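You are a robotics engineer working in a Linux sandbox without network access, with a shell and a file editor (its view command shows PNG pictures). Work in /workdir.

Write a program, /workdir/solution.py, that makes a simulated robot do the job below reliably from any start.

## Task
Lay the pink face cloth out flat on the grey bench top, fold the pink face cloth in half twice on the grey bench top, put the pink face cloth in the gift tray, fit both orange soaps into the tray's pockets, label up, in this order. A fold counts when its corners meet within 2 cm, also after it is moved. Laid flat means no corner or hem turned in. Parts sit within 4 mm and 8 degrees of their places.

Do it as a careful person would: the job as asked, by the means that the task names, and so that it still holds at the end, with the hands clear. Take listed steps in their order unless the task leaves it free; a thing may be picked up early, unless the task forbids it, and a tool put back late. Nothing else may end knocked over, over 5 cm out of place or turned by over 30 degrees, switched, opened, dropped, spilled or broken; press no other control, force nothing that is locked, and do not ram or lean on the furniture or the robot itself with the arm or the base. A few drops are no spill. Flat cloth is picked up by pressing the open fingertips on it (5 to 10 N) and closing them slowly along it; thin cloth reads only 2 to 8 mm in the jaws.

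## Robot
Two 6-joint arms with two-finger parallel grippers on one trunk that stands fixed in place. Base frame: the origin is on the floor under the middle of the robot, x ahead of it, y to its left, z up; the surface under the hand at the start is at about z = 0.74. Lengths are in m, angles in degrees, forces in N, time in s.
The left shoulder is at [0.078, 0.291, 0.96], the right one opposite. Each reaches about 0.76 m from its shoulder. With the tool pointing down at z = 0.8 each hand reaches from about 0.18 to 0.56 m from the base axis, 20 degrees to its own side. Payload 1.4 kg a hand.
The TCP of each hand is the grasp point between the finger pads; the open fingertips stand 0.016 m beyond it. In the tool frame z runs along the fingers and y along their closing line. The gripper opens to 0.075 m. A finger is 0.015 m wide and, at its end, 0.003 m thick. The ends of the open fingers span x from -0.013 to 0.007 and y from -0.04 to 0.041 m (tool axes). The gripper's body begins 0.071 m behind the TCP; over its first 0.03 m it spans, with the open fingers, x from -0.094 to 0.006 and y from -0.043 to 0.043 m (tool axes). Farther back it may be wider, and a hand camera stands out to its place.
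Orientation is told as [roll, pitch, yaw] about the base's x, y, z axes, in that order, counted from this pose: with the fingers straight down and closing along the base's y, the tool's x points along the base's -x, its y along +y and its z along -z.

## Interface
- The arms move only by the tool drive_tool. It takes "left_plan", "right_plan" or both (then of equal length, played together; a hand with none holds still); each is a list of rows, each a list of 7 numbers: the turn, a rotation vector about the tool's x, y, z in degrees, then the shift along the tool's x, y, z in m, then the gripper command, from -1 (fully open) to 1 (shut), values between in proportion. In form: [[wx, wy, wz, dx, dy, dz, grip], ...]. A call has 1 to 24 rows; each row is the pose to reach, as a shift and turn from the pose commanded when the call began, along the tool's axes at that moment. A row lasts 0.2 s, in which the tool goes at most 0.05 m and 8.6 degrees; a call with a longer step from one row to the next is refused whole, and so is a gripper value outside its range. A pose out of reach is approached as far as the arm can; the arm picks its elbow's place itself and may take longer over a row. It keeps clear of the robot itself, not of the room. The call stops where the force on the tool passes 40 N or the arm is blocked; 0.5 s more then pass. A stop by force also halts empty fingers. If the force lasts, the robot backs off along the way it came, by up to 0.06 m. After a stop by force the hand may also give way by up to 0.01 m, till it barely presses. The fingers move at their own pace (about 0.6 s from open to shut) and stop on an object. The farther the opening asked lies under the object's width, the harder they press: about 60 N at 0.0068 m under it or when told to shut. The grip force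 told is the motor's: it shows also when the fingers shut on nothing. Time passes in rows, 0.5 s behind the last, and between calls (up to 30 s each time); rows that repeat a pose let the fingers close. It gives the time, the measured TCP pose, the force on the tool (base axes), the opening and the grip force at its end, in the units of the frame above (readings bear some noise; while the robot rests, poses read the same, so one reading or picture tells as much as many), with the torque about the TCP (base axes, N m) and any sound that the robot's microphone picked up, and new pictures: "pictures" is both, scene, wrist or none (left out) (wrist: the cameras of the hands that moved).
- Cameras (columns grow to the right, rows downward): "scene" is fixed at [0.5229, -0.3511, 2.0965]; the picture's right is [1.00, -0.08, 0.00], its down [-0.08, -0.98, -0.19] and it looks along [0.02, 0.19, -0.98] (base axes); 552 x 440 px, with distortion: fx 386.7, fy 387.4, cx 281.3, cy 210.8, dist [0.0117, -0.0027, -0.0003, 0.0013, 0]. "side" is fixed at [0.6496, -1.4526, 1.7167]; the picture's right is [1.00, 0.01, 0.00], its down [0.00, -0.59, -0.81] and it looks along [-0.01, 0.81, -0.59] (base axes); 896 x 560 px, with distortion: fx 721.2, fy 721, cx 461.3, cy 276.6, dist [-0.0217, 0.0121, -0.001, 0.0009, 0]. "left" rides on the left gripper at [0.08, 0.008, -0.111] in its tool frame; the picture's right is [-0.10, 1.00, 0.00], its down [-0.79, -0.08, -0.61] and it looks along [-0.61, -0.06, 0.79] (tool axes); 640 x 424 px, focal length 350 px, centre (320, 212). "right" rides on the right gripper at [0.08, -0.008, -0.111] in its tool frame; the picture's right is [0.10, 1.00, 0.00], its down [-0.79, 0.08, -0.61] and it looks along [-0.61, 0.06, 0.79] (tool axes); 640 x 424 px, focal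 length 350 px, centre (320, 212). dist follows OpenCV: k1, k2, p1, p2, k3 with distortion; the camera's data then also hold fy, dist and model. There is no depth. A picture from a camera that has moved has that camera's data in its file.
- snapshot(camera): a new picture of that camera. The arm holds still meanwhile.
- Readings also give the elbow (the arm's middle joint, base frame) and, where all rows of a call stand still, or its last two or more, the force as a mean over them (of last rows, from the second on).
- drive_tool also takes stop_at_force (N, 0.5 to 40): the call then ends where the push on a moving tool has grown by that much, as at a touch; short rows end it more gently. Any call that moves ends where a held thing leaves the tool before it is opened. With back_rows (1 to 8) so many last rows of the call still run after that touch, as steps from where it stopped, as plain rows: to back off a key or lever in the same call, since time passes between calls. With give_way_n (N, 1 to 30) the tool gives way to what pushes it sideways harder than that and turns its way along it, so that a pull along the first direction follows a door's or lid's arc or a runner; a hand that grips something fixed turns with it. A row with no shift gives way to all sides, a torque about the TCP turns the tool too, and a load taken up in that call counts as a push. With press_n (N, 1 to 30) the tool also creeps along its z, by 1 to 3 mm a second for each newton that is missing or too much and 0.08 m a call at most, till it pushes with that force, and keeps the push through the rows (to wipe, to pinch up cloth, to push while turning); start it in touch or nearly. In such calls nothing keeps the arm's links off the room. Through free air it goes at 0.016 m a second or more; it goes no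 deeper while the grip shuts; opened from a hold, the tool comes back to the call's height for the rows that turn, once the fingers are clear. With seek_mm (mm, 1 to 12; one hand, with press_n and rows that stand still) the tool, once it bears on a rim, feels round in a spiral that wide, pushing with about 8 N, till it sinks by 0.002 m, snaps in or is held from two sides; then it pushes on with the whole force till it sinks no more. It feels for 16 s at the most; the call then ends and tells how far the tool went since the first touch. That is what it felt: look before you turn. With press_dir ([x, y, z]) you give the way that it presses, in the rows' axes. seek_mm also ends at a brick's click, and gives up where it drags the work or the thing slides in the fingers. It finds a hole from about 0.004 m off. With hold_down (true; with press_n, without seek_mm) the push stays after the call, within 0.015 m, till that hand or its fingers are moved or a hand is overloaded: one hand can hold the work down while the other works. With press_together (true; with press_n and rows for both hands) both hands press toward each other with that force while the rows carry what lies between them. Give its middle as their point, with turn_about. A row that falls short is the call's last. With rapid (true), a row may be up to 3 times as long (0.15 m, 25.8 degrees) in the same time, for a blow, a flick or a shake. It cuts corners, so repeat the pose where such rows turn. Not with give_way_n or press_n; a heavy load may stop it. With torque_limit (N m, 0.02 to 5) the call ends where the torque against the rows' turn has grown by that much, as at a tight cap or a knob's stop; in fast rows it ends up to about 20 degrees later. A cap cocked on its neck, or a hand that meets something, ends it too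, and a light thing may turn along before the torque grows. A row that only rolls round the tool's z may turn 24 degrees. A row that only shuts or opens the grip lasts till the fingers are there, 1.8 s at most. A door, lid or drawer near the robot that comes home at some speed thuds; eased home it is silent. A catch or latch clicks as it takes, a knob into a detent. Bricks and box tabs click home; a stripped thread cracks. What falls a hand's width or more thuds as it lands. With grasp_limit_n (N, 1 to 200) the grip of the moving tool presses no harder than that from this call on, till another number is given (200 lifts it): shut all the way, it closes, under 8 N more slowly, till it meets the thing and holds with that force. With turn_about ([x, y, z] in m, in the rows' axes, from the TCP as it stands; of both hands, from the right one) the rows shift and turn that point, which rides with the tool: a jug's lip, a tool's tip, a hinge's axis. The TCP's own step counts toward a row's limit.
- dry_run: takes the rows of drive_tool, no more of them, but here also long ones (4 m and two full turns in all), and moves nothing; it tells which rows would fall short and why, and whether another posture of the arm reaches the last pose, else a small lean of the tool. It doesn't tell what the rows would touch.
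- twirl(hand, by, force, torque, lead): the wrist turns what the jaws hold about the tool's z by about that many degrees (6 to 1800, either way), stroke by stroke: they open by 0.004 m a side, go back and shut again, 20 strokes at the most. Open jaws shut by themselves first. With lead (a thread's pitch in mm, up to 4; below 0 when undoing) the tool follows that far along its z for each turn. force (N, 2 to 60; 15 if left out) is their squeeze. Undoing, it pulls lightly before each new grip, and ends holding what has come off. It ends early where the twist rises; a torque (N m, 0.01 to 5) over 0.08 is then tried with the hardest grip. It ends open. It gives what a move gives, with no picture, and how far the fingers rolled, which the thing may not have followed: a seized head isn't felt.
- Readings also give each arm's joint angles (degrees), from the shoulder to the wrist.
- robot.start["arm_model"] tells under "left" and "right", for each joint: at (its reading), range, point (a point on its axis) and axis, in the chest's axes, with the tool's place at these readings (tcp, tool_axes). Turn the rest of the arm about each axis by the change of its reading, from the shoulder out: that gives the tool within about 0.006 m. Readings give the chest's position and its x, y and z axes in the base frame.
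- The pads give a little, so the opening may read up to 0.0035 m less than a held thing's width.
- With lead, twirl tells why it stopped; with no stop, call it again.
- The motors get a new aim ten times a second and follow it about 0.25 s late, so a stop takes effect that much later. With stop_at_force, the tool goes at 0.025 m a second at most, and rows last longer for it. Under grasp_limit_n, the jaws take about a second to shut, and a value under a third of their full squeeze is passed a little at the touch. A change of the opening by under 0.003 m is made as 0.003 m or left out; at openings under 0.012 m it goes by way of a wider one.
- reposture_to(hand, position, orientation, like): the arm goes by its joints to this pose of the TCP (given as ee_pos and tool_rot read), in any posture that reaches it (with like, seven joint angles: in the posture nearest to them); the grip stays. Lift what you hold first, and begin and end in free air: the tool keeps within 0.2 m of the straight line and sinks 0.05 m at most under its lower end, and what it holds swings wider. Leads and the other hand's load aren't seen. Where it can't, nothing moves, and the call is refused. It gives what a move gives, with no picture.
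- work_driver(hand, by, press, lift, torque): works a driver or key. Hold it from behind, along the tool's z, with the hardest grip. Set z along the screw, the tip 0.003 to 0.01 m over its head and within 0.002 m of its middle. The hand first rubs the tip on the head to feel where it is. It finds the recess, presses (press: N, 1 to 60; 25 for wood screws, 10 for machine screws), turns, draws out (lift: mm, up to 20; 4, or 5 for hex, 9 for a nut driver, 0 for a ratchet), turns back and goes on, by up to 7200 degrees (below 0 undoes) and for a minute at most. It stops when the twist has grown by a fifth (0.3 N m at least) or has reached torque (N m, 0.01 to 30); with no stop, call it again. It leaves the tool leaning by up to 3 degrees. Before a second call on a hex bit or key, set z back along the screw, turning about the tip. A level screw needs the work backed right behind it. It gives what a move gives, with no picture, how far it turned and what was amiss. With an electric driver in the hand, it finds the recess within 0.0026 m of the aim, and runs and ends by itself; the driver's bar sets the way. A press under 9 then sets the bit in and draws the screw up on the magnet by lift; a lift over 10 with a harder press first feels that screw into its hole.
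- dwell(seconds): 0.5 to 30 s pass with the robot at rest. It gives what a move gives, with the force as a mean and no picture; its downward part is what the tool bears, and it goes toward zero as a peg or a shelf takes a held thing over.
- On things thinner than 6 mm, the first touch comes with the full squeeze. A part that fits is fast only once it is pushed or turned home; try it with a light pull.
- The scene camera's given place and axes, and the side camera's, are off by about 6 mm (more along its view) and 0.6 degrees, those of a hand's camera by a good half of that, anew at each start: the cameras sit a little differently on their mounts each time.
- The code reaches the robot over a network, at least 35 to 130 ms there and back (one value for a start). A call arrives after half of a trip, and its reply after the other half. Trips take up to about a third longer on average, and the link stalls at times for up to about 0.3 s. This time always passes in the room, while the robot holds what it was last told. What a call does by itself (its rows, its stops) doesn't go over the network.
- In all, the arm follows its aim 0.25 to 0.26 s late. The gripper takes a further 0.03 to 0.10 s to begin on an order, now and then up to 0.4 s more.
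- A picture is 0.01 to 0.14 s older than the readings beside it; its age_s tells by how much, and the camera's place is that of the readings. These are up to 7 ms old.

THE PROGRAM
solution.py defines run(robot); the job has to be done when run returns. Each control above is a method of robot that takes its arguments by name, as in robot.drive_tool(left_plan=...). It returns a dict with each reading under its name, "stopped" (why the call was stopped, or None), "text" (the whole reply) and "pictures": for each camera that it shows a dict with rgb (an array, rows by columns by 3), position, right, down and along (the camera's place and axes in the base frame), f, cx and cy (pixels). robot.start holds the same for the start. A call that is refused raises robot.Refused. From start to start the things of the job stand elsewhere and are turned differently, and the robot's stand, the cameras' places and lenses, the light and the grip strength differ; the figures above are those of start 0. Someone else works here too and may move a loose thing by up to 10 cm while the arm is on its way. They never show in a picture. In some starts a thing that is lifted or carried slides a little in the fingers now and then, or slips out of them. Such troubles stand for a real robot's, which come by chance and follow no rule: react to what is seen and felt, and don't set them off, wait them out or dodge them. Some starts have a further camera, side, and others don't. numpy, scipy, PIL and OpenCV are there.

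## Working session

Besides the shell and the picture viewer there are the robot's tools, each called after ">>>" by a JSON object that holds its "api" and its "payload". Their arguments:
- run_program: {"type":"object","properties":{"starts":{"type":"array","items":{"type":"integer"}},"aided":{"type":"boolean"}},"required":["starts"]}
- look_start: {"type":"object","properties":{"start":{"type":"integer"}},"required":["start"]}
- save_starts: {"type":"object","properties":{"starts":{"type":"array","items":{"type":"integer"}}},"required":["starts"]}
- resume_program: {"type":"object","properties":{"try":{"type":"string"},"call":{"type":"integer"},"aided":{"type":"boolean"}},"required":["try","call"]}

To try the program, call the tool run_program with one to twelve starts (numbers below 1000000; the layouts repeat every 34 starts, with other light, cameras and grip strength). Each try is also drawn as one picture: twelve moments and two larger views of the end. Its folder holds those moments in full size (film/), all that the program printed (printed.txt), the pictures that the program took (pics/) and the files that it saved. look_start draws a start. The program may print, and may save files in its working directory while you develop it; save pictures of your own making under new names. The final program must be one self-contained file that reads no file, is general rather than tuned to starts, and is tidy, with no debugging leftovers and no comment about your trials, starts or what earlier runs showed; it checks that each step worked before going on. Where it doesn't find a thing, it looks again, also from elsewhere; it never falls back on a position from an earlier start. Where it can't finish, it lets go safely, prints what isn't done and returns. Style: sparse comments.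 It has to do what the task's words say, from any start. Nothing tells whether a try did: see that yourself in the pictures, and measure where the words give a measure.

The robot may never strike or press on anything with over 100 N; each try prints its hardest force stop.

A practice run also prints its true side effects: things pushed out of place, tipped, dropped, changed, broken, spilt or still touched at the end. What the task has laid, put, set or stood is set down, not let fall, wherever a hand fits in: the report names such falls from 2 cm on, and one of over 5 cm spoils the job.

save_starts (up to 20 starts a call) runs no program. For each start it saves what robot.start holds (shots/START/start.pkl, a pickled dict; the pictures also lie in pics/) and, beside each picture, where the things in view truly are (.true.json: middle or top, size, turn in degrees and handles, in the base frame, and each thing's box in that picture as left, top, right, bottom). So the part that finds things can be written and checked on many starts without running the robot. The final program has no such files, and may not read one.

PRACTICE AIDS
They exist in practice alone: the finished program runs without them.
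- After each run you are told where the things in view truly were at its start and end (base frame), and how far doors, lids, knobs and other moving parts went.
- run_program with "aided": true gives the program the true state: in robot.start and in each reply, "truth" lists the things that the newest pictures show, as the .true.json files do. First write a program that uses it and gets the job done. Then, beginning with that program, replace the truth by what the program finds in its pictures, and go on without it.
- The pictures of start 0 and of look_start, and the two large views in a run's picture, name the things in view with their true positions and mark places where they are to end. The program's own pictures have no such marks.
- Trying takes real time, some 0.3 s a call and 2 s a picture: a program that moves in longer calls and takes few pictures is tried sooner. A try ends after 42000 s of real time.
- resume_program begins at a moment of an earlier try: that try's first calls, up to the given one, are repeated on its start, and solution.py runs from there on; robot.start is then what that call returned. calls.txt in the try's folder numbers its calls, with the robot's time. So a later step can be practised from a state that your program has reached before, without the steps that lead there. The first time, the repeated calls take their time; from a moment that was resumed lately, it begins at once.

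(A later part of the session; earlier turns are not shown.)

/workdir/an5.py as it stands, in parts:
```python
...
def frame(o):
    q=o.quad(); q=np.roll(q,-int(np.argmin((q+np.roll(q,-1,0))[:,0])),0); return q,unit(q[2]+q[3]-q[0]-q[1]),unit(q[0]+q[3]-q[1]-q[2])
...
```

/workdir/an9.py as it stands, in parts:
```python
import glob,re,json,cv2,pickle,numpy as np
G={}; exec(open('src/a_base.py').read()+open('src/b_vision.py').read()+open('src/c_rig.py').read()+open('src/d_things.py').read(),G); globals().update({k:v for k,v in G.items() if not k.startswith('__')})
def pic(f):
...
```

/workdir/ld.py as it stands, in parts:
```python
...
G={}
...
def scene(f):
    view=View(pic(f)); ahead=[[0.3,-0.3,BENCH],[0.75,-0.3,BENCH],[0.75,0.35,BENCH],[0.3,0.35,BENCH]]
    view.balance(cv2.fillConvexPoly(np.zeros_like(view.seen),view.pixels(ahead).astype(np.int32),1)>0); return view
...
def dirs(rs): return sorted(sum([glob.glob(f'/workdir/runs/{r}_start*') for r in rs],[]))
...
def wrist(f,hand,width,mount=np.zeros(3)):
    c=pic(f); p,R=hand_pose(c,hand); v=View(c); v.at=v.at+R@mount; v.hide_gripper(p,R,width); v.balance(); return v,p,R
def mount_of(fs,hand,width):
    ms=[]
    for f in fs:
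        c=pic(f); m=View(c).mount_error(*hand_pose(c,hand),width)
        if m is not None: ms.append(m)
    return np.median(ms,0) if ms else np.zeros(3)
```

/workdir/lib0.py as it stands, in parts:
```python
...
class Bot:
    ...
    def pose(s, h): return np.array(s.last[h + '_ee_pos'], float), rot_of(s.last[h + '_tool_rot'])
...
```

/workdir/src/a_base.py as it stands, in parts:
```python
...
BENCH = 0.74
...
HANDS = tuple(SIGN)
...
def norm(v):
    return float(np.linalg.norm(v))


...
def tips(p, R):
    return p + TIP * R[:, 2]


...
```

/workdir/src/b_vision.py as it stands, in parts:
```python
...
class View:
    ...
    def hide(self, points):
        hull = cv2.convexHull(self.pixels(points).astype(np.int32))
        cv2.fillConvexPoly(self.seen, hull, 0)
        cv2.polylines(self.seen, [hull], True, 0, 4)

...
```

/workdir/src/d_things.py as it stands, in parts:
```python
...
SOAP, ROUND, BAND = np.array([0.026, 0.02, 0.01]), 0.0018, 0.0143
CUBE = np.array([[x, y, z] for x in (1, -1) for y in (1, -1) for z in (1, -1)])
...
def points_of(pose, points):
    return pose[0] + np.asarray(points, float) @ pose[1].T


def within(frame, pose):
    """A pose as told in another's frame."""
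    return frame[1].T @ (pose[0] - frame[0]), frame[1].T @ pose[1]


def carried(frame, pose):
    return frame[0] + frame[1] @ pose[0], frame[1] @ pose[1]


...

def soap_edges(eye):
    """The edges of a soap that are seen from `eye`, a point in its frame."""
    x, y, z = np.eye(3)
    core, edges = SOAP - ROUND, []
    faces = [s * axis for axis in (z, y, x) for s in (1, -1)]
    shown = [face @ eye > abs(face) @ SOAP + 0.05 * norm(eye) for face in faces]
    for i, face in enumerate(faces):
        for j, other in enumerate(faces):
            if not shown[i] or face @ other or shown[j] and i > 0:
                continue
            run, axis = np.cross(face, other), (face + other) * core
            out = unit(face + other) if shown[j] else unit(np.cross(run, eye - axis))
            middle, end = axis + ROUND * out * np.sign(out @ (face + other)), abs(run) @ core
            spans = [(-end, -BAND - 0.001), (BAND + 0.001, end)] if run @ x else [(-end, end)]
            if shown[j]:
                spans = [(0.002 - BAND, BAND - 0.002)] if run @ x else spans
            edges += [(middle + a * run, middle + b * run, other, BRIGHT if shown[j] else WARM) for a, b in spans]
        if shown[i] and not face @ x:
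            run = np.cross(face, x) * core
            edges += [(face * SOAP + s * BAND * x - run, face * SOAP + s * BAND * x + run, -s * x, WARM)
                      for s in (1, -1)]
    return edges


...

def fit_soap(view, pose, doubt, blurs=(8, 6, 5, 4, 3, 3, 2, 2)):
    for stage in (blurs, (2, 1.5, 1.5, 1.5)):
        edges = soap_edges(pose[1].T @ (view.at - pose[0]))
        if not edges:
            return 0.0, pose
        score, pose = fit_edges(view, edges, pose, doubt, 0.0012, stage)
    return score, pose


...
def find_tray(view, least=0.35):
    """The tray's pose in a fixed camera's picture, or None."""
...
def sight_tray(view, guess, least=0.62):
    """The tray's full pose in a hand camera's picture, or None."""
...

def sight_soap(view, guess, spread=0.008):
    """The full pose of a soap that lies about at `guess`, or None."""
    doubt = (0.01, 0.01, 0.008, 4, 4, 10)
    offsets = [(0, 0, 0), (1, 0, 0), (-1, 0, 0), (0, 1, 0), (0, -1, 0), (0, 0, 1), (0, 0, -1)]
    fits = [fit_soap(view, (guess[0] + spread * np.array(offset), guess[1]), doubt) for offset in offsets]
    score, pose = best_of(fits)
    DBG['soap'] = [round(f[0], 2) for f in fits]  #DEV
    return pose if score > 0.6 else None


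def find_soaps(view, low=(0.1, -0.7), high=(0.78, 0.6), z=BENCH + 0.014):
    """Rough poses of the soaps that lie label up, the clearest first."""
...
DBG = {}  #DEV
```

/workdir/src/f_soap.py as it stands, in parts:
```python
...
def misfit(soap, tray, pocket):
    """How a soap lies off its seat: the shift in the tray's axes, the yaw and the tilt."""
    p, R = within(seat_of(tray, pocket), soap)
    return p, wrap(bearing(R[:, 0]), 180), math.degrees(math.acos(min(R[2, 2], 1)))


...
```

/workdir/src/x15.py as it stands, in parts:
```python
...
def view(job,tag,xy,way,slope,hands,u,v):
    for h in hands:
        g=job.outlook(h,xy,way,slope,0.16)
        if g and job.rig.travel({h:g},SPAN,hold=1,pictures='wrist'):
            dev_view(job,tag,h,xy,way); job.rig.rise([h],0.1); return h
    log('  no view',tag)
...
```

```bash
cd /workdir; sed -n 120,256p src/c_rig.py; cat ld.py
```

```text
        for hand, arm in arms.items():
            arm.goal = poses[hand][-1][:2]
        return True

    def stay(self, hands, rows=1, **options):
        return self.move({h: [(None, None, None)] * rows for h in hands}, **options)

    def grip(self, hands, width, **options):
        return self.move({h: [(None, None, width)] for h in hands}, **options)

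    def travel(self, goals, width=None, then=None, **options):
        """Go to poses through free air along the joints' own arcs, and on through `then`."""
        paths = {}
        for hand, goal in goals.items():
            q0, q1 = inverse(hand, *self.arms[hand].goal), inverse(hand, *goal)
            paths[hand] = [(*goal, width)] if q0 is None else (q0, q1)
        count = 1
        for hand, ends in paths.items():
            if len(ends) == 2:
                (p0, R0), (p1, R1) = self.arms[hand].goal, goals[hand]
                count = max(count, math.ceil(norm(p1 - p0) / 0.037),
                            math.ceil(math.degrees(norm(turn_between(R0, R1))) / 7))
        for hand, ends in paths.items():
            if len(ends) == 2:
                floor = min(self.arms[hand].goal[0][2], goals[hand][0][2])
                steps = [forward(hand, ends[0] + (ends[1] - ends[0]) * k / count)[:2] for k in range(1, count + 1)]
                paths[hand] = [(np.r_[p[:2], max(p[2], floor)], R, width) for p, R in steps]
            else:
                paths[hand] = ends * count
            paths[hand] += then[hand] if then else []
        return self.move(paths, step=0.044, check=True, **options)

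    def settle(self, hands, within=0.002, tries=3, **options):
        """Work off what the joints' friction has left of the error."""
        for _ in range(tries):
            astray = []
            for hand in hands:
                arm, now = self.arms[hand], self.pose(hand)
                if norm(now[0] - arm.goal[0]) < within and norm(turn_between(now[1], arm.goal[1])) < 0.02:
                    continue
                wanted, reached = inverse(hand, *arm.goal), inverse(hand, *now)
                if wanted is None or reached is None:
                    continue
                astray.append(hand)
                for j, error in enumerate(wanted - reached):
                    if abs(error) > math.radians(0.07):
                        if abs(arm.side[j]) > 0.9:
                            arm.lead[int(arm.side[j] > 0), j] += 0.9 * error
                        arm.side[j] = math.copysign(1, error)
                arm.lead = np.clip(arm.lead, np.array([-FRICTION, FRICTION]) - 0.025,
                                   np.array([-FRICTION, FRICTION]) + 0.025)
            if not astray:
                break
            self.stay(hands, 2, **options)

    def rise(self, hands, height, width=None):
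        """Straight up until the fingertips are that high."""
        paths = {}
        for hand in hands:
            p, R = self.arms[hand].goal
            end = tips(p, R)
            if end[2] < BENCH + height - 0.002:
                paths[hand] = [(*leaning(hand, end[:2], height, R), width)]
        return self.move(paths) if paths else True

    def park(self, hands=HANDS):
        """Out of the way at the sides, with open fingers."""
        goals = {}
        for hand in hands:
            R = tool(55 * SIGN[hand])
            goal = over((0.21, 0.53 * SIGN[hand]), 0.17, R), R
            if norm(self.arms[hand].goal[0] - goal[0]) > 0.01:
                goals[hand] = goal
        self.rise(goals, 0.1)
        if goals and not self.travel(goals, SPAN):
            for hand in goals:
                self.arms[hand].adrift = True
        for hand, (p, R) in goals.items():
            arm = self.arms[hand]
            if arm.adrift:
                rpy = Rot.from_matrix(R @ DOWN).as_euler('xyz', degrees=True)
                try:
                    self.reply = self.robot.reposture_to(hand=hand, position=p.tolist(), orientation=rpy.tolist())
                except self.robot.Refused:
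                    continue
                dev_show(self, hand, 'reposture')  #DEV
                arm.sent = arm.goal = self.pose(hand) if self.reply['stopped'] else (p, R)
                arm.side, arm.adrift = np.zeros(6), False

    def hand_view(self, hand):
        """The hand camera's picture in the last reply, placed by the fingertips that it shows."""
        if hand not in self.reply.get('pictures', {}):
            self.stay([hand], pictures='wrist')
        arm, view = self.arms[hand], View(self.reply['pictures'][hand])
        p, R = self.pose(hand)
        if self.width(hand) > 0.035 and self.squeeze(hand) < 2:
            error = view.mount_error(p, R, self.width(hand))
            if error is not None:
                arm.mounts.append(error)
        if arm.mounts:
            view.at = view.at + R @ np.median(arm.mounts, 0)
        view.hide_gripper(p, R, self.width(hand))
        view.balance()
        return view

    def fixed_view(self, camera='scene'):
        reply = self.robot.snapshot(camera=camera)
        dev_reply(reply)  #DEV
        view = View(reply['pictures'][camera])
        ahead = [[0.3, -0.3, BENCH], [0.75, -0.3, BENCH], [0.75, 0.35, BENCH], [0.3, 0.35, BENCH]]
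        region = cv2.fillConvexPoly(np.zeros_like(view.seen), view.pixels(ahead).astype(np.int32), 1)
        view.balance(region > 0)
        return view

    def outlooks(self):
        """Views of the bench: the scene camera's first, then those from elsewhere."""
        self.park()
        if self.scene[0] is not self.reply:
            self.scene = self.reply, self.fixed_view()
        yield self.scene[1]
        yield self.fixed_view()
        if self.has_side:
            yield self.fixed_view('side')
        for y in (0.25, 0.0):
            for hand in HANDS:
                R = tool(0, 55)
                if self.travel({hand: leaning(hand, (0.4, y * SIGN[hand]), 0.4, R)}, hold=1, pictures='wrist'):
                    view = self.hand_view(hand)
                    self.park()
                    yield view

    def search(self, finder, what):
        for view in self.outlooks():
            found = finder(view)
            if found:
                return found
        raise Failed(f'{what} is not to be seen')
import re,glob,sys,json,numpy as np,cv2
G={}
exec(''.join(open(f'/workdir/src/{n}.py').read() for n in ('a_base','b_vision','c_rig','d_things','e_cloth')),G); G['log']=lambda *a:None
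globals().update({k:v for k,v in G.items() if not k.startswith('__')})
np.set_printoptions(precision=2,suppress=True,linewidth=200)
def pic(f):
    c=json.load(open(f[:-4]+'.json')); c['rgb']=cv2.imread(f)[...,::-1]; return c
def scene(f):
    view=View(pic(f)); ahead=[[0.3,-0.3,BENCH],[0.75,-0.3,BENCH],[0.75,0.35,BENCH],[0.3,0.35,BENCH]]
    view.balance(cv2.fillConvexPoly(np.zeros_like(view.seen),view.pixels(ahead).astype(np.int32),1)>0); return view
nums=lambda s:[np.array(eval(x),float) for x in re.findall(r'\[[^\[\]]*\]',s)]
def dirs(rs): return sorted(sum([glob.glob(f'/workdir/runs/{r}_start*') for r in rs],[]))
def looks(d):
    L=open(d+'/log.txt').read().split('\n'); ks=[i for i,l in enumerate(L) if l.startswith('LOOK')]
    return L,list(zip(ks,sorted(glob.glob(d+'/pics/*_scene.png'))[1:]))
def fold_pics(d,tag='FOLD1',hand='left'):
    """for each fold: log segment, and the wrist pictures between the scene pictures round it"""
    L,lk=looks(d); out=[]
    for (i,f),(j,g) in zip(lk,lk[1:]):
        if any(s.startswith(tag) for s in L[i:j]):
            a,b=[int(x.split('/')[-1][:3]) for x in (f,g)]
            out.append((L[i:j+2],[p for p in sorted(glob.glob(d+f'/pics/*_{hand}.png')) if a<int(p.split('/')[-1][:3])<b],f,g))
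    return out
def hand_pose(c,hand):
    g=SIGN[hand]; A=np.array([[-0.10*g,1,0],[-.79,-.08*g,-.61],[-.61,-.06*g,.79]]); u,_,vt=np.linalg.svd(A); A=u@vt
    R=View(c).axes.T@A
    return np.array(c['position'])-R@[0.08,0.008*g,-0.111],R
def wrist(f,hand,width,mount=np.zeros(3)):
    c=pic(f); p,R=hand_pose(c,hand); v=View(c); v.at=v.at+R@mount; v.hide_gripper(p,R,width); v.balance(); return v,p,R
def mount_of(fs,hand,width):
    ms=[]
    for f in fs:
        c=pic(f); m=View(c).mount_error(*hand_pose(c,hand),width)
        if m is not None: ms.append(m)
    return np.median(ms,0) if ms else np.zeros(3)
```

```bash
cd /workdir; cat > so.py <<'E'
from ld import *
exec(open('src/f_soap.py').read(),G); globals().update({k:v for k,v in G.items() if not k.startswith('__')})
d='runs/'+sys.argv[1]+'/pics/'; a,b=int(sys.argv[2]),int(sys.argv[3])
fs=[f for f in sorted(glob.glob(d+'*_right.png')) if a<int(f.split('/')[-1][:3])<b]
tray=find_tray(scene(d+f'{a:03d}_scene.png')); mount=mount_of([d+'000_right.png'],'right',0.075); print(mount*1000)
v,p,R=wrist(fs[2],'right',0.07,mount); e=tips(p,R)
r=sorted(find_soaps(v,e[:2]-0.1,e[:2]+0.1),key=lambda s:norm(s[0]-e)); s=sight_soap(v,r[0]); held=within((p,R),s)
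for f in fs[3:]:
    v,p,R=wrist(f,'right',0.051,mount)
    s=sight_soap(v,carried((p,R),held),0.005)
    if s is None: print(f,'no soap'); continue
    held=within((p,R),s); v.hide(points_of(s,CUBE*(SOAP+0.001))); t=sight_tray(v,tray)
    if t is None: print(f[-13:],'no tray'); continue
    tray=t; k=int(np.argmin([norm(misfit(s,t,k)[0]) for k in (0,1)])); off,yaw,tilt=misfit(s,t,k)
    print(f[-13:-10],'off',(off*1000).round(1),f'yaw {yaw:.1f} tilt {tilt:.1f}','held',(held[0]*1000).round(1),np.degrees(Rot.from_matrix(held[1]).as_euler('xyz')).round(0),'tipz',round(1000*(tips(p,R)[2]-BENCH),1),'trayz',round(1000*(t[0][2]-BENCH),1),max(DBG['soap']),DBG['tray'])
E
python3 so.py 076_start232 244 369;  python3 so.py 076_start232 588 664
```

```text
[8.49 0.17 1.45]
252 off [153.6  -0.5  37.1] yaw 71.4 tilt 2.8 held [ 0.7  0.4 14.9] [180.   0.  90.] tipz 67.5 trayz 42.3 0.95 [0.83, 0.25, 0.31, 0.26, 0.27, 0.31, 0.26, 0.3, 0.28, 0.25]
254 off [-7.6 25.8 43.4] yaw 1.4 tilt 2.8 held [ 0.8  0.4 15.2] [-179.   -0.   90.] tipz 74.8 trayz 38.3 1.0 [0.98]
260 off [-1.   1.7 25.8] yaw 0.3 tilt 1.1 held [ 1.2  0.3 14.8] [-179.   -0.   90.] tipz 57.4 trayz 40.0 1.0 [0.97]
265 off [ 0.6  0.1 11.9] yaw 0.1 tilt 0.5 held [ 1.2  0.3 14.7] [-179.   -0.   90.] tipz 43.9 trayz 39.7 1.0 [0.96]
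266 off [-2.5  1.1  6.3] yaw 0.7 tilt 6.4 held [ 0.6  0.5 12. ] [175.   1.  89.] tipz 34.1 trayz 37.9 0.92 [0.91]
272 off [-0.7  0.  10.1] yaw -0.6 tilt 4.9 held [ 1.3  0.2 13.6] [179.  -1.  90.] tipz 41.0 trayz 39.4 1.0 [0.93]
277 off [ 1.3 -3.7 13.5] yaw 0.2 tilt 1.7 held [ 1.2  0.3 14.7] [-179.   -0.   90.] tipz 46.5 trayz 40.6 1.0 [0.97]
282 off [-0.2 -3.5 16.5] yaw 0.2 tilt 0.0 held [ 1.2  0.3 14.8] [-179.   -0.   90.] tipz 47.2 trayz 38.3 1.0 [0.97]
283 off [-2.6  1.1  6.1] yaw 0.6 tilt 6.5 held [ 0.6  0.5 12.1] [175.   1.  89.] tipz 34.1 trayz 38.0 0.91 [0.92]
290 off [-0.7 -0.5 10.9] yaw -0.7 tilt 6.0 held [ 1.2  0.3 14.5] [-179.   -0.   90.] tipz 42.6 trayz 39.4 1.0 [0.94]
294 off [ 3.1 -1.1 13.8] yaw -0.0 tilt 1.3 held [ 1.3  0.3 14.6] [-179.   -0.   90.] tipz 46.4 trayz 40.4 1.0 [0.97]
299 off [ 1.  -0.2 15.8] yaw 0.2 tilt 0.2 held [ 1.2  0.3 14.7] [-179.   -0.   90.] tipz 48.2 trayz 40.1 1.0 [0.97]
300 off [-2.7  1.3  6.2] yaw 0.8 tilt 6.8 held [ 0.6  0.5 12.1] [175.   1.  89.] tipz 33.9 trayz 37.9 0.91 [0.92]
307 off [-0.2  1.2 10.1] yaw -0.7 tilt 4.2 held [ 1.4  0.2 13.1] [179.  -0.  90.] tipz 41.2 trayz 39.9 0.99 [0.96]
312 off [-1.4 -0.6 14. ] yaw 0.1 tilt 2.2 held [ 1.2  0.3 14.7] [-179.   -0.   90.] tipz 45.3 trayz 39.3 1.0 [0.96]
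314 off [-1.8  0.6 13.1] yaw 0.1 tilt 0.3 held [ 1.2  0.3 14.7] [-179.   -0.   90.] tipz 45.1 trayz 39.9 1.0 [0.95]
315 off [-2.6  1.2  6.2] yaw 0.7 tilt 6.5 held [ 0.6  0.5 12.1] [175.   1.  89.] tipz 34.2 trayz 38.1 0.92 [0.92]
322 off [-2.3 -0.3 10.1] yaw -0.9 tilt 5.3 held [ 1.2  0.3 14.4] [-179.   -0.   90.] tipz 43.0 trayz 41.3 1.0 [0.95]
327 off [-0.1 -3.2 15.1] yaw -0.1 tilt 1.2 held [ 1.2  0.3 14.7] [-179.   -0.   90.] tipz 46.6 trayz 39.5 1.0 [0.96]
328 off [-2.   1.1  6.5] yaw 0.3 tilt 5.5 held [ 0.7  0.4 12.2] [176.   0.  89.] tipz 34.4 trayz 37.7 0.92 [0.92]
333 off [-0.5 -1.1 10.2] yaw -0.6 tilt 5.5 held [ 1.2  0.3 14.7] [-179.   -0.   90.] tipz 40.6 trayz 37.8 1.0 [0.93]
339 off [ 4.7 -0.8 12.8] yaw -0.0 tilt 0.7 held [ 1.3  0.3 14.6] [-179.   -0.   90.] tipz 45.4 trayz 40.1 1.0 [0.98]
344 off [-3.   2.8 17.3] yaw 0.1 tilt 0.3 held [ 1.2  0.3 14.7] [-179.   -0.   90.] tipz 49.5 trayz 40.4 1.0 [0.97]
349 off [ 0.6  4.9 14.8] yaw -0.5 tilt 0.4 held [ 1.2  0.3 14.6] [-179.   -0.   90.] tipz 45.8 trayz 39.2 1.0 [0.96]
354 off [ 1.6 -0.2 13.4] yaw 0.1 tilt 0.2 held [ 1.3  0.3 14.6] [-179.   -0.   90.] tipz 44.2 trayz 38.1 1.0 [0.97]
355 off [-2.6  0.4  5.5] yaw 0.6 tilt 5.3 held [ 0.7  0.4 12.7] [177.   1.  89.] tipz 34.0 trayz 37.9 0.91 [0.92]
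360 off [ 1.8  1.  11.2] yaw -0.5 tilt 4.9 held [ 1.2  0.3 14.6] [-179.   -0.   90.] tipz 42.3 trayz 38.6 1.0 [0.97]
[8.49 0.17 1.45]
599 off [157.3   1.2  39.2] yaw 71.5 tilt 4.4 held [ 2.4  0.4 17.5] [179.   1.  90.] tipz 72.5 trayz 42.4 0.95 [0.91]
601 off [-9.7 25.8 42.3] yaw 1.4 tilt 2.5 held [ 2.6  0.4 17.9] [-179.   -0.   90.] tipz 76.8 trayz 38.6 1.0 [0.97]
606 off [ 0.8  1.9 24.8] yaw 0.4 tilt 1.5 held [ 2.9  0.4 17.5] [-179.    0.   90.] tipz 60.1 trayz 40.8 1.0 [0.97]
611 off [-0.  -1.8 14.1] yaw 0.3 tilt 0.2 held [ 2.9  0.4 17.5] [-179.    0.   90.] tipz 48.2 trayz 39.0 1.0 [0.97]
616 off [-0.   0.3 13.1] yaw -0.0 tilt 0.1 held [ 2.9  0.3 17.5] [-179.    0.   90.] tipz 46.8 trayz 38.8 1.0 [0.97]
617 off [-2.3  0.8  6.1] yaw 1.2 tilt 8.3 held [ 2.2  0.5 13.9] [172.   1.  89.] tipz 36.0 trayz 38.2 0.91 [0.92]
624 off [0.1 0.4 8.3] yaw -0.6 tilt 7.8 held [ 2.9  0.3 17.2] [180.   0.  90.] tipz 44.4 trayz 41.5 0.99 [0.97]
629 off [-1.2 -6.  15.8] yaw 0.6 tilt 0.6 held [ 2.8  0.4 17.5] [-180.    0.   90.] tipz 50.0 trayz 39.3 1.0 [0.97]
634 off [ 2.9 -1.  11. ] yaw -0.3 tilt 0.3 held [ 3.   0.3 17.4] [-180.    0.   90.] tipz 46.4 trayz 40.0 1.0 [0.98]
636 off [-0.3 -2.  15.7] yaw 0.1 tilt 0.2 held [ 2.9  0.4 17.5] [-180.    0.   90.] tipz 49.8 trayz 38.9 1.0 [0.97]
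637 off [-2.5  0.9  5.9] yaw 0.9 tilt 8.5 held [ 2.1  0.6 13.9] [172.   2.  89.] tipz 35.9 trayz 38.3 0.91 [0.92]
642 off [-0.9 -1.3  9.6] yaw -0.4 tilt 7.8 held [ 3.   0.3 16.6] [179.  -0.  90.] tipz 43.5 trayz 39.9 0.99 [0.95]
646 off [ 3.4 -2.3 13.3] yaw 0.2 tilt 1.7 held [ 2.9  0.3 17.4] [-180.    0.   90.] tipz 49.3 trayz 40.7 1.0 [0.98]
651 off [ 5.5  2.4 13.4] yaw -0.3 tilt 0.3 held [ 3.   0.3 17.3] [-180.   -0.   90.] tipz 48.9 trayz 40.2 1.0 [0.98]
657 off [ 1.5  3.  13.4] yaw 0.2 tilt 1.0 held [ 2.9  0.3 17.4] [-180.   -0.   90.] tipz 48.6 trayz 40.1 1.0 [0.98]
658 off [-1.6  0.9  1.4] yaw 0.4 tilt 1.0 held [ 2.7  0.5 17.2] [179.   1.  90.] tipz 35.9 trayz 38.8 0.85 [0.92]
660 off [-1.3 -7.5  1.5] yaw 0.5 tilt 6.8 held [-5.2 -0.2 49.4] [-173.   -1.   90.] tipz 68.9 trayz 41.4 0.82 [0.98]
```

```bash
cd /workdir; python3 - <<'E'
import cv2,numpy as np
d='runs/076_start232/pics/'
ims=[]
for n in ['265','266','272','616','617','658']:
    im=cv2.imread(d+n+'_right.png')[110:290,220:430]
    im=cv2.resize(im,None,fx=3,fy=3,interpolation=cv2.INTER_CUBIC); cv2.putText(im,n,(5,18),0,0.6,(0,255,255),2); ims.append(im)
cv2.imwrite('v/m0.png',np.vstack([np.hstack(ims[i:i+3]) for i in (0,3)]))
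E
```

```text
(no output)
```

View /workdir/v/m0.png

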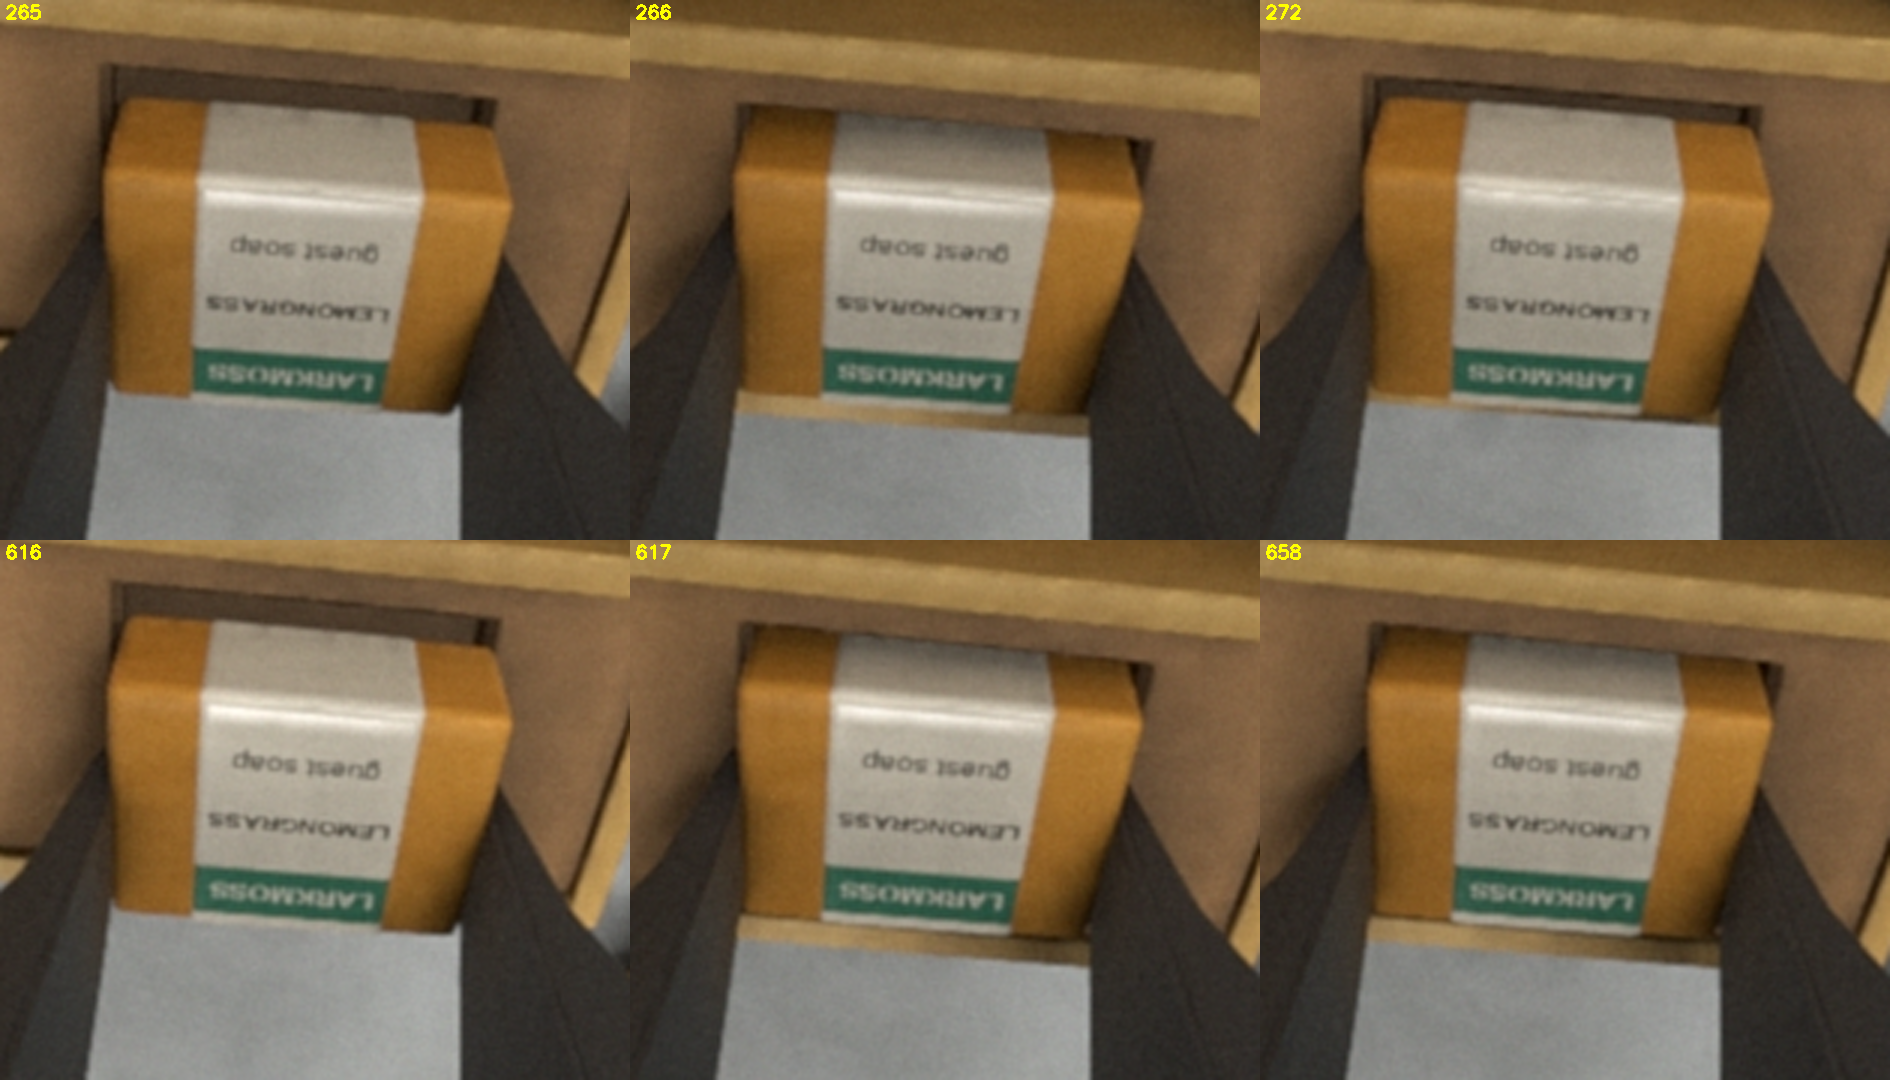

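```bash
cd /workdir; cp src/d_things.py v/d_things_077.py; cp src/f_soap.py v/f_soap_077.py; cp src/e_cloth.py v/e_cloth_077.py; python3 - <<'E'
s=open('src/d_things.py').read()
s=s.replace('''def soap_edges(eye):
    """The edges of a soap that are seen from `eye`, a point in its frame."""''','''def soap_edges(eye, sunk):
    """The edges of a soap that are seen from `eye`, a point in its frame; a pocket hides the foot of a `sunk` one."""''')
s=s.replace('''                      for s in (1, -1)]
    return edges


def fit_edges''','''                      for s in (1, -1)]
    floor = np.array([-1, -1, -0.002 if sunk else -1])
    return [(np.maximum(a, floor), np.maximum(b, floor), *rest) for a, b, *rest in edges if max(a[2], b[2]) > floor[2]]


def fit_edges''')
s=s.replace("def fit_soap(view, pose, doubt, blurs=(8, 6, 5, 4, 3, 3, 2, 2)):\n    for stage in (blurs, (2, 1.5, 1.5, 1.5)):\n        edges = soap_edges(pose[1].T @ (view.at - pose[0]))","def fit_soap(view, pose, doubt, sunk):\n    for stage in ((8, 6, 5, 4, 3, 3, 2, 2), (2, 1.5, 1.5, 1.5)):\n        edges = soap_edges(pose[1].T @ (view.at - pose[0]), sunk)")
s=s.replace("def sight_soap(view, guess, spread=0.008):","def sight_soap(view, guess, spread=0.008, sunk=False):")
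s=s.replace("guess[1]), doubt) for offset in offsets]","guess[1]), doubt, sunk) for offset in offsets]")
open('src/d_things.py','w').write(s)
E
grep -n "fit_soap\|soap_edges" src/*.py | grep -v "^src/x" ; cat > so.py <<'E'
from ld import *
exec(open('src/f_soap.py').read(),G); globals().update({k:v for k,v in G.items() if not k.startswith('__')})
from multiprocessing import Pool
num=lambda f:int(f.split('/')[-1].split('_')[0])
def one(d):
    d+='/pics/'; out=[]
    sc=sorted(glob.glob(d+'*_scene.png'),key=num)
    for hand in HANDS:
      mount=mount_of([d+f'000_{hand}.png'],hand,0.075)
      for A,B in list(zip(sc,sc[1:]+[d+'9999_']))[-4:]:
        fs=[f for f in sorted(glob.glob(d+f'*_{hand}.png'),key=num) if num(A)<num(f)<num(B)]
        if len(fs)<6: continue
        tray=find_tray(scene(A)); held=None
        for f in fs[1:14]:
            v,p,R=wrist(f,hand,0.051,mount)
            if held is None:
                e=tips(p,R)
                if e[2]>BENCH+0.035: continue
                r=sorted(find_soaps(v,e[:2]-0.1,e[:2]+0.1),key=lambda s:norm(s[0]-e))
                s=sight_soap(v,r[0]) if r else None
                if s is None: break
                held=within((p,R),s); continue
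            s=sight_soap(v,carried((p,R),held),0.005); s2=sight_soap(v,carried((p,R),held),0.005,True); sc2=max(DBG['soap'])
            if s is None or s2 is None: continue
            h0=held; v.hide(points_of(s,CUBE*(SOAP+0.001))); t=sight_tray(v,tray)
            if t is None: held=within((p,R),s); continue
            tray=t; k=int(np.argmin([norm(misfit(s,t,k)[0]) for k in (0,1)])); m=[misfit(x,t,k) for x in (s,s2,carried((p,R),h0))]
            if m[0][0][2]>0.009 or norm(m[0][0])>0.03: held=within((p,R),s)
            if min(m[0][0][2],m[1][0][2])<0.0125 and norm(m[0][0])<0.03: out.append(f"{d[5:-6]} {num(f)} "+' | '.join(f'{(o*1000).round(1)} {y:.1f} {tl:.1f}' for o,y,tl in m)+f' {sc2:.2f}')
    return out
if __name__=='__main__':
    for o in Pool(8).map(one,dirs(sys.argv[1:])): print('\n'.join(o))
E
nproc; OMP_NUM_THREADS=1 python3 so.py 076
```

```text
src/d_things.py:48:def soap_edges(eye, sunk):
src/d_things.py:114:def fit_soap(view, pose, doubt, sunk):
src/d_things.py:116:        edges = soap_edges(pose[1].T @ (view.at - pose[0]), sunk)
src/d_things.py:170:    fits = [fit_soap(view, (guess[0] + spread * np.array(offset), guess[1]), doubt, sunk) for offset in offsets]
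2
dir/runs/076_start228 350 [-0.4 -0.6 12.5] -0.1 0.4 | [-0.4 -0.4 12.6] -0.2 0.7 | [-0.4 -0.6 12.4] -0.1 0.3 0.95
dir/runs/076_start228 351 [-0.4  1.2  1. ] -0.4 1.1 | [-0.4  1.3  0.9] -0.5 1.4 | [-0.4  1.2  0.6] -0.4 0.1 1.00
dir/runs/076_start228 353 [-0.5  2.  -1.9] 0.1 8.3 | [-0.4  1.3 -1.5] -0.0 4.3 | [-0.3  0.7 33.8] -0.3 0.6 1.00
dir/runs/076_start228 374 [ 1.5 -1.9 10.6] -0.1 0.7 | [ 1.5 -1.8 10.5] -0.1 0.7 | [ 1.5 -1.9 10.5] -0.1 0.4 1.00
dir/runs/076_start228 381 [1.5 1.2 0.9] -0.1 1.1 | [1.5 1.3 0.9] -0.2 1.1 | [1.6 1.1 0.5] -0.2 0.2 1.00
dir/runs/076_start228 383 [ 1.3  1.5 -0.6] 0.1 2.4 | [ 1.3  1.6 -0.7] -0.0 4.7 | [ 1.6  1.  35.6] -0.2 0.0 1.00
dir/runs/076_start229 229 [-0.7  0.8  0.3] -0.3 0.7 | [-0.4  0.8  0.6] -0.3 0.5 | [-0.4  0.7  0.7] 0.1 0.3 0.99
dir/runs/076_start229 262 [-1.6 -0.5 12.1] -0.4 1.6 | [-1.5 -0.5 12.3] -0.3 1.7 | [-1.5 -0.6 12.2] 0.0 1.7 0.99
dir/runs/076_start229 263 [2.6 0.  1.7] -0.4 1.5 | [3.  0.1 2.1] -0.4 1.3 | [ 3.  -0.   2.1] 0.0 1.3 1.00

dir/runs/076_start231 216 [-1.2 -0.1  1.2] -0.0 0.6 | [-1.2 -0.   1.2] -0.0 0.6 | [-1.2  0.1  1.6] -0.0 0.5 1.00
dir/runs/076_start231 219 [-1.  -0.8 -1.6] -0.6 7.3 | [-0.4 -8.6  2.6] 0.4 3.4 | [-4.2  1.2 34. ] -0.1 1.5 0.85
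dir/runs/076_start231 244 [-0.9 -2.  12.2] -0.0 0.4 | [-0.9 -2.1 12.2] -0.0 0.6 | [-0.9 -1.9 12.4] -0.1 0.1 1.00
dir/runs/076_start231 246 [ 0.9 -0.5  1.9] -0.1 0.6 | [ 0.9 -0.5  1.8] -0.2 0.7 | [ 0.9 -0.4  2. ] -0.1 0.7 1.00
dir/runs/076_start231 248 [ 0.7 -1.4  0.8] -0.7 8.7 | [ 0.9 -0.4  0.5] -0.4 3.6 | [ 2.  -0.1 36.7] -0.1 1.2 1.00
dir/runs/076_start232 388 [-2.4  1.1  5.9] 0.8 8.0 | [-2.5  0.8  5.6] 0.3 8.1 | [-2.6  1.6  2.5] 0.2 0.1 0.96
dir/runs/076_start232 393 [-0.1 -0.4 10.2] -0.9 6.1 | [-0.2 -0.6 10.1] -1.0 5.6 | [-0.  -0.4  8.9] -0.7 8.1 1.00
dir/runs/076_start232 394 [-1.8 -0.5  6.1] 0.4 3.5 | [-1.9 -0.8  5.8] 0.2 4.1 | [-2.   0.   4.5] 0.2 0.8 0.97
dir/runs/076_start232 400 [ 0.6 -4.  11.3] -0.0 5.8 | [ 0.6 -3.7 11.6] -0.0 6.2 | [ 0.6 -3.9 12.6] -0.1 4.3 1.00
dir/runs/076_start232 410 [-2.4  1.1  6.1] 1.0 8.0 | [-2.5  0.8  5.8] 0.5 8.3 | [-2.6  1.7  2.6] 0.3 0.2 0.96
dir/runs/076_start232 490 [-2.5  0.7  6. ] 0.9 5.9 | [-2.7  0.5  5.9] 0.4 5.9 | [-2.6  1.3  3.4] 0.5 1.0 0.97
dir/runs/076_start232 496 [ 0.3  1.4 11.4] -0.5 5.0 | [ 0.2  1.2 11.3] -0.6 4.7 | [ 0.4  1.3 10.3] -0.4 6.7 1.00
dir/runs/076_start232 498 [ 1.8 -6.2 12.2] 0.6 1.6 | [ 1.8 -5.9 12.3] 0.5 2.1 | [ 1.8 -6.  13.2] 0.4 1.0 1.00
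dir/runs/076_start232 508 [-2.5  0.3  5.8] 0.7 5.5 | [-2.6  0.1  5.6] 0.3 5.6 | [-2.6  0.9  3.2] 0.4 1.1 0.97
dir/runs/076_start232 513 [ 1.8 -0.4 11.9] -0.4 6.3 | [ 1.8 -0.2 12. ] -0.4 6.7 | [ 1.9 -0.4 11.7] -0.3 6.7 1.00
dir/runs/076_start232 617 [-2.3  0.8  6.1] 1.2 8.3 | [-2.4  1.5  2.6] 0.7 0.7 | [-2.5  1.5  2.5] 0.7 0.6 1.00
dir/runs/076_start232 624 [0.1 0.4 8.2] -0.6 8.0 | [0.1 0.5 8.2] -0.7 8.1 | [0.1 0.5 8. ] -0.6 8.9 0.98
dir/runs/076_start232 634 [ 2.9 -1.  11. ] -0.3 0.3 | [ 2.8 -0.7 11.2] -0.4 0.9 | [ 2.9 -1.2 10.8] -0.3 0.2 1.00
dir/runs/076_start232 637 [-2.5  0.9  5.9] 0.9 8.5 | [-2.6  1.7  2.4] 0.3 0.9 | [-2.7  1.6  2.2] 0.3 0.5 1.00
dir/runs/076_start232 692 [-2.1  0.8  0.9] -1.1 2.8 | [-2.2  0.8  0.9] -1.1 2.8 | [-2.8  0.5 -0. ] -0.4 0.6 1.00
dir/runs/076_start233 217 [-0.9  0.2  1. ] 0.1 1.1 | [-0.9  0.3  1. ] 0.1 0.8 | [-0.9  0.4  0.9] 0.2 0.3 1.00
dir/runs/076_start233 220 [-0.6 -0.3  0.2] 0.2 4.3 | [-0.6 -0.1  0.2] 0.3 2.9 | [ 1.  -0.6 32.6] 0.3 0.9 1.00
dir/runs/076_start233 241 [ 1.9  1.4 11.4] 0.5 1.0 | [ 1.8  1.3 11.4] 0.4 0.9 | [ 1.9  1.3 11.4] 0.4 1.1 0.99
dir/runs/076_start233 248 [-0.  -0.3  0.8] 0.4 0.5 | [-0.1 -0.2  0.8] 0.3 0.4 | [-0.1 -0.1  1.5] 0.2 0.5 1.00
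dir/runs/076_start233 250 [ 0.  -1.3 -0.8] 0.2 3.7 | [ 0.  -1.2 -0.8] 0.1 3.2 | [ 0.9  0.2 38.1] 0.2 0.5 1.00
dir/runs/076_start234 223 [-1.8  0.5  1.4] 0.1 0.7 | [-1.9  0.6  1.5] -0.0 0.4 | [-1.9  0.7  1.9] -0.1 0.4 1.00
dir/runs/076_start234 225 [-1.5  0.1 -0. ] 0.0 4.8 | [-1.6  0.4  0.1] -0.1 3.2 | [-2.8  0.7 33.3] -0.1 0.4 1.00
dir/runs/076_start234 246 [-10.3   4.2   8.4] 0.2 3.2 | [-10.3   4.1   8.3] 0.1 2.7 | [-10.3   4.2   8.9] 0.1 2.8 1.00
dir/runs/076_start234 253 [ 4.3 -1.8 12. ] 0.2 1.3 | [ 4.4 -2.2 12.5] 0.1 3.8 | [ 4.4 -1.8 11.8] 0.3 1.2 1.00
dir/runs/076_start234 258 [ 2.5  0.9 12.4] -0.4 1.1 | [ 2.4  1.1 12.8] -0.8 1.1 | [ 2.5  0.9 13.3] -0.5 0.5 0.98
dir/runs/076_start234 263 [ 1.3 -3.1 12.3] 0.2 0.7 | [ 1.3 -3.2 12.3] 0.2 1.4 | [ 1.3 -3.1 11.9] 0.2 0.2 1.00
dir/runs/076_start234 264 [-0.2 -0.   1.6] 0.2 1.3 | [-0.2 -0.   1.5] 0.1 1.0 | [-0.3  0.1  1.7] 0.0 1.5 1.00
dir/runs/076_start234 267 [ 0.3 -0.3 -0.3] 0.8 5.5 | [ 0.1 -9.8  1.1] 0.5 0.6 | [-1.5  0.  37. ] 0.0 0.9 0.80
dir/runs/076_start235 285 [2.1 1.  1.9] 0.9 0.9 | [1.4 1.  2.5] 1.0 1.5 | [1.6 0.9 2.3] 0.8 0.5 0.89
dir/runs/076_start235 314 [ 1.1 -0.2  1.7] -0.0 0.9 | [ 1.  -0.2  1.7] -0.2 0.8 | [ 1.1 -0.1  1.4] -0.1 0.5 1.00
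dir/runs/076_start235 316 [ 0.6 -1.4  0.6] -0.6 10.3 | [ 0.8 -0.1  0.7] -0.3 3.5 | [ 2.8  0.4 36.4] -0.0 0.4 1.00
dir/runs/076_start236 224 [-1.1  0.1  1.4] -0.4 0.8 | [-1.1  0.1  1.3] -0.4 0.4 | [-1.2  0.   1.2] -0.2 0.5 1.00
dir/runs/076_start236 227 [-0.8  1.4 -1. ] -0.0 7.9 | [-0.8  0.5 -0.5] 0.1 3.4 | [-3.4 -0.8 35.9] -0.5 1.2 1.00
dir/runs/076_start236 248 [0.2 0.  2.1] 0.3 0.8 | [ 0.2 -0.1  2.1] 0.3 0.4 | [ 0.1 -0.   1.6] 0.5 0.2 1.00
dir/runs/076_start236 250 [-0.   1.  -0.6] -0.0 8.5 | [ 0.   0.1 -0.1] -0.0 3.6 | [ 0.  -0.7 35.9] 0.5 0.7 1.00
dir/runs/076_start237 714 [-1.4 -2.1 11.7] 0.3 0.9 | [-1.5 -2.3 11.7] 0.2 1.9 | [-1.4 -2.1 11.8] 0.3 0.7 1.00
dir/runs/076_start237 719 [ 0.3 -1.   0.8] -0.2 0.4 | [ 0.3 -1.1  0.7] -0.2 0.5 | [ 0.3 -1.   0.6] -0.1 0.2 0.98
dir/runs/076_start237 721 [ 0.5 -1.  -0.4] -0.6 3.4 | [ 0.4 -1.1 -0.5] -0.6 3.3 | [-1.3 -1.3 29.7] -0.2 1.1 1.00
dir/runs/076_start237 746 [ 1.5 -0.3  0.6] -0.0 1.7 | [ 1.4 -0.2  0.8] -0.4 0.9 | [1.5 0.1 0.5] -0.2 1.4 0.99
dir/runs/076_start237 748 [ 1.2 -0.8  0.2] -0.2 3.0 | [ 1.2 -0.7  0.2] -0.2 2.6 | [ 3.7  0.2 35. ] 0.1 0.8 1.00
dir/runs/076_start238 215 [0.  1.4 0.7] 0.0 0.6 | [0.1 1.2 0.7] -0.0 0.3 | [0.1 1.3 0.8] 0.0 0.2 1.00
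dir/runs/076_start238 217 [0.1 9.1 1. ] -0.0 6.8 | [0.2 9.7 0.1] 0.1 6.2 | [-0.3  2.  35.3] 0.1 0.4 0.82
dir/runs/076_start238 256 [ 1.  -0.5  3. ] 0.6 1.9 | [ 1.  -0.6  3. ] 0.6 1.9 | [ 0.9 -0.4  2.8] 0.3 1.2 0.94
dir/runs/076_start239 1627 [-4.5  2.3 10.5] -0.3 0.9 | [-4.5  2.3 10.5] -0.3 0.6 | [-4.5  2.3 10.4] -0.2 1.0 0.99
dir/runs/076_start239 1630 [ 0.1 -0.9  0.7] -0.2 1.1 | [ 0.1 -0.9  0.7] -0.2 1.1 | [ 0.2 -0.8  0.5] -0.0 0.6 1.00
dir/runs/076_start239 1632 [ 0.2 -0.6 -0.5] -0.5 5.3 | [ 0.2 -0.3 -0.4] -0.3 3.3 | [-0.4 -0.  32. ] -0.1 0.9 1.00
dir/runs/076_start239 1654 [ 0.   1.5 11.6] -0.2 0.3 | [ 0.1  1.5 11.6] -0.3 0.2 | [ 0.1  1.5 11.5] -0.2 0.6 0.99
dir/runs/076_start239 1655 [ 0.5 -0.4  1.5] -0.3 0.2 | [ 0.5 -0.4  1.5] -0.4 0.1 | [ 0.6 -0.3  1.3] -0.3 0.8 1.00
dir/runs/076_start239 1657 [ 0.6 -0.6 -0.1] -0.7 3.6 | [ 0.5 -0.6 -0. ] -0.8 3.4 | [-1.   0.9 33.3] -0.3 0.7 1.00
```

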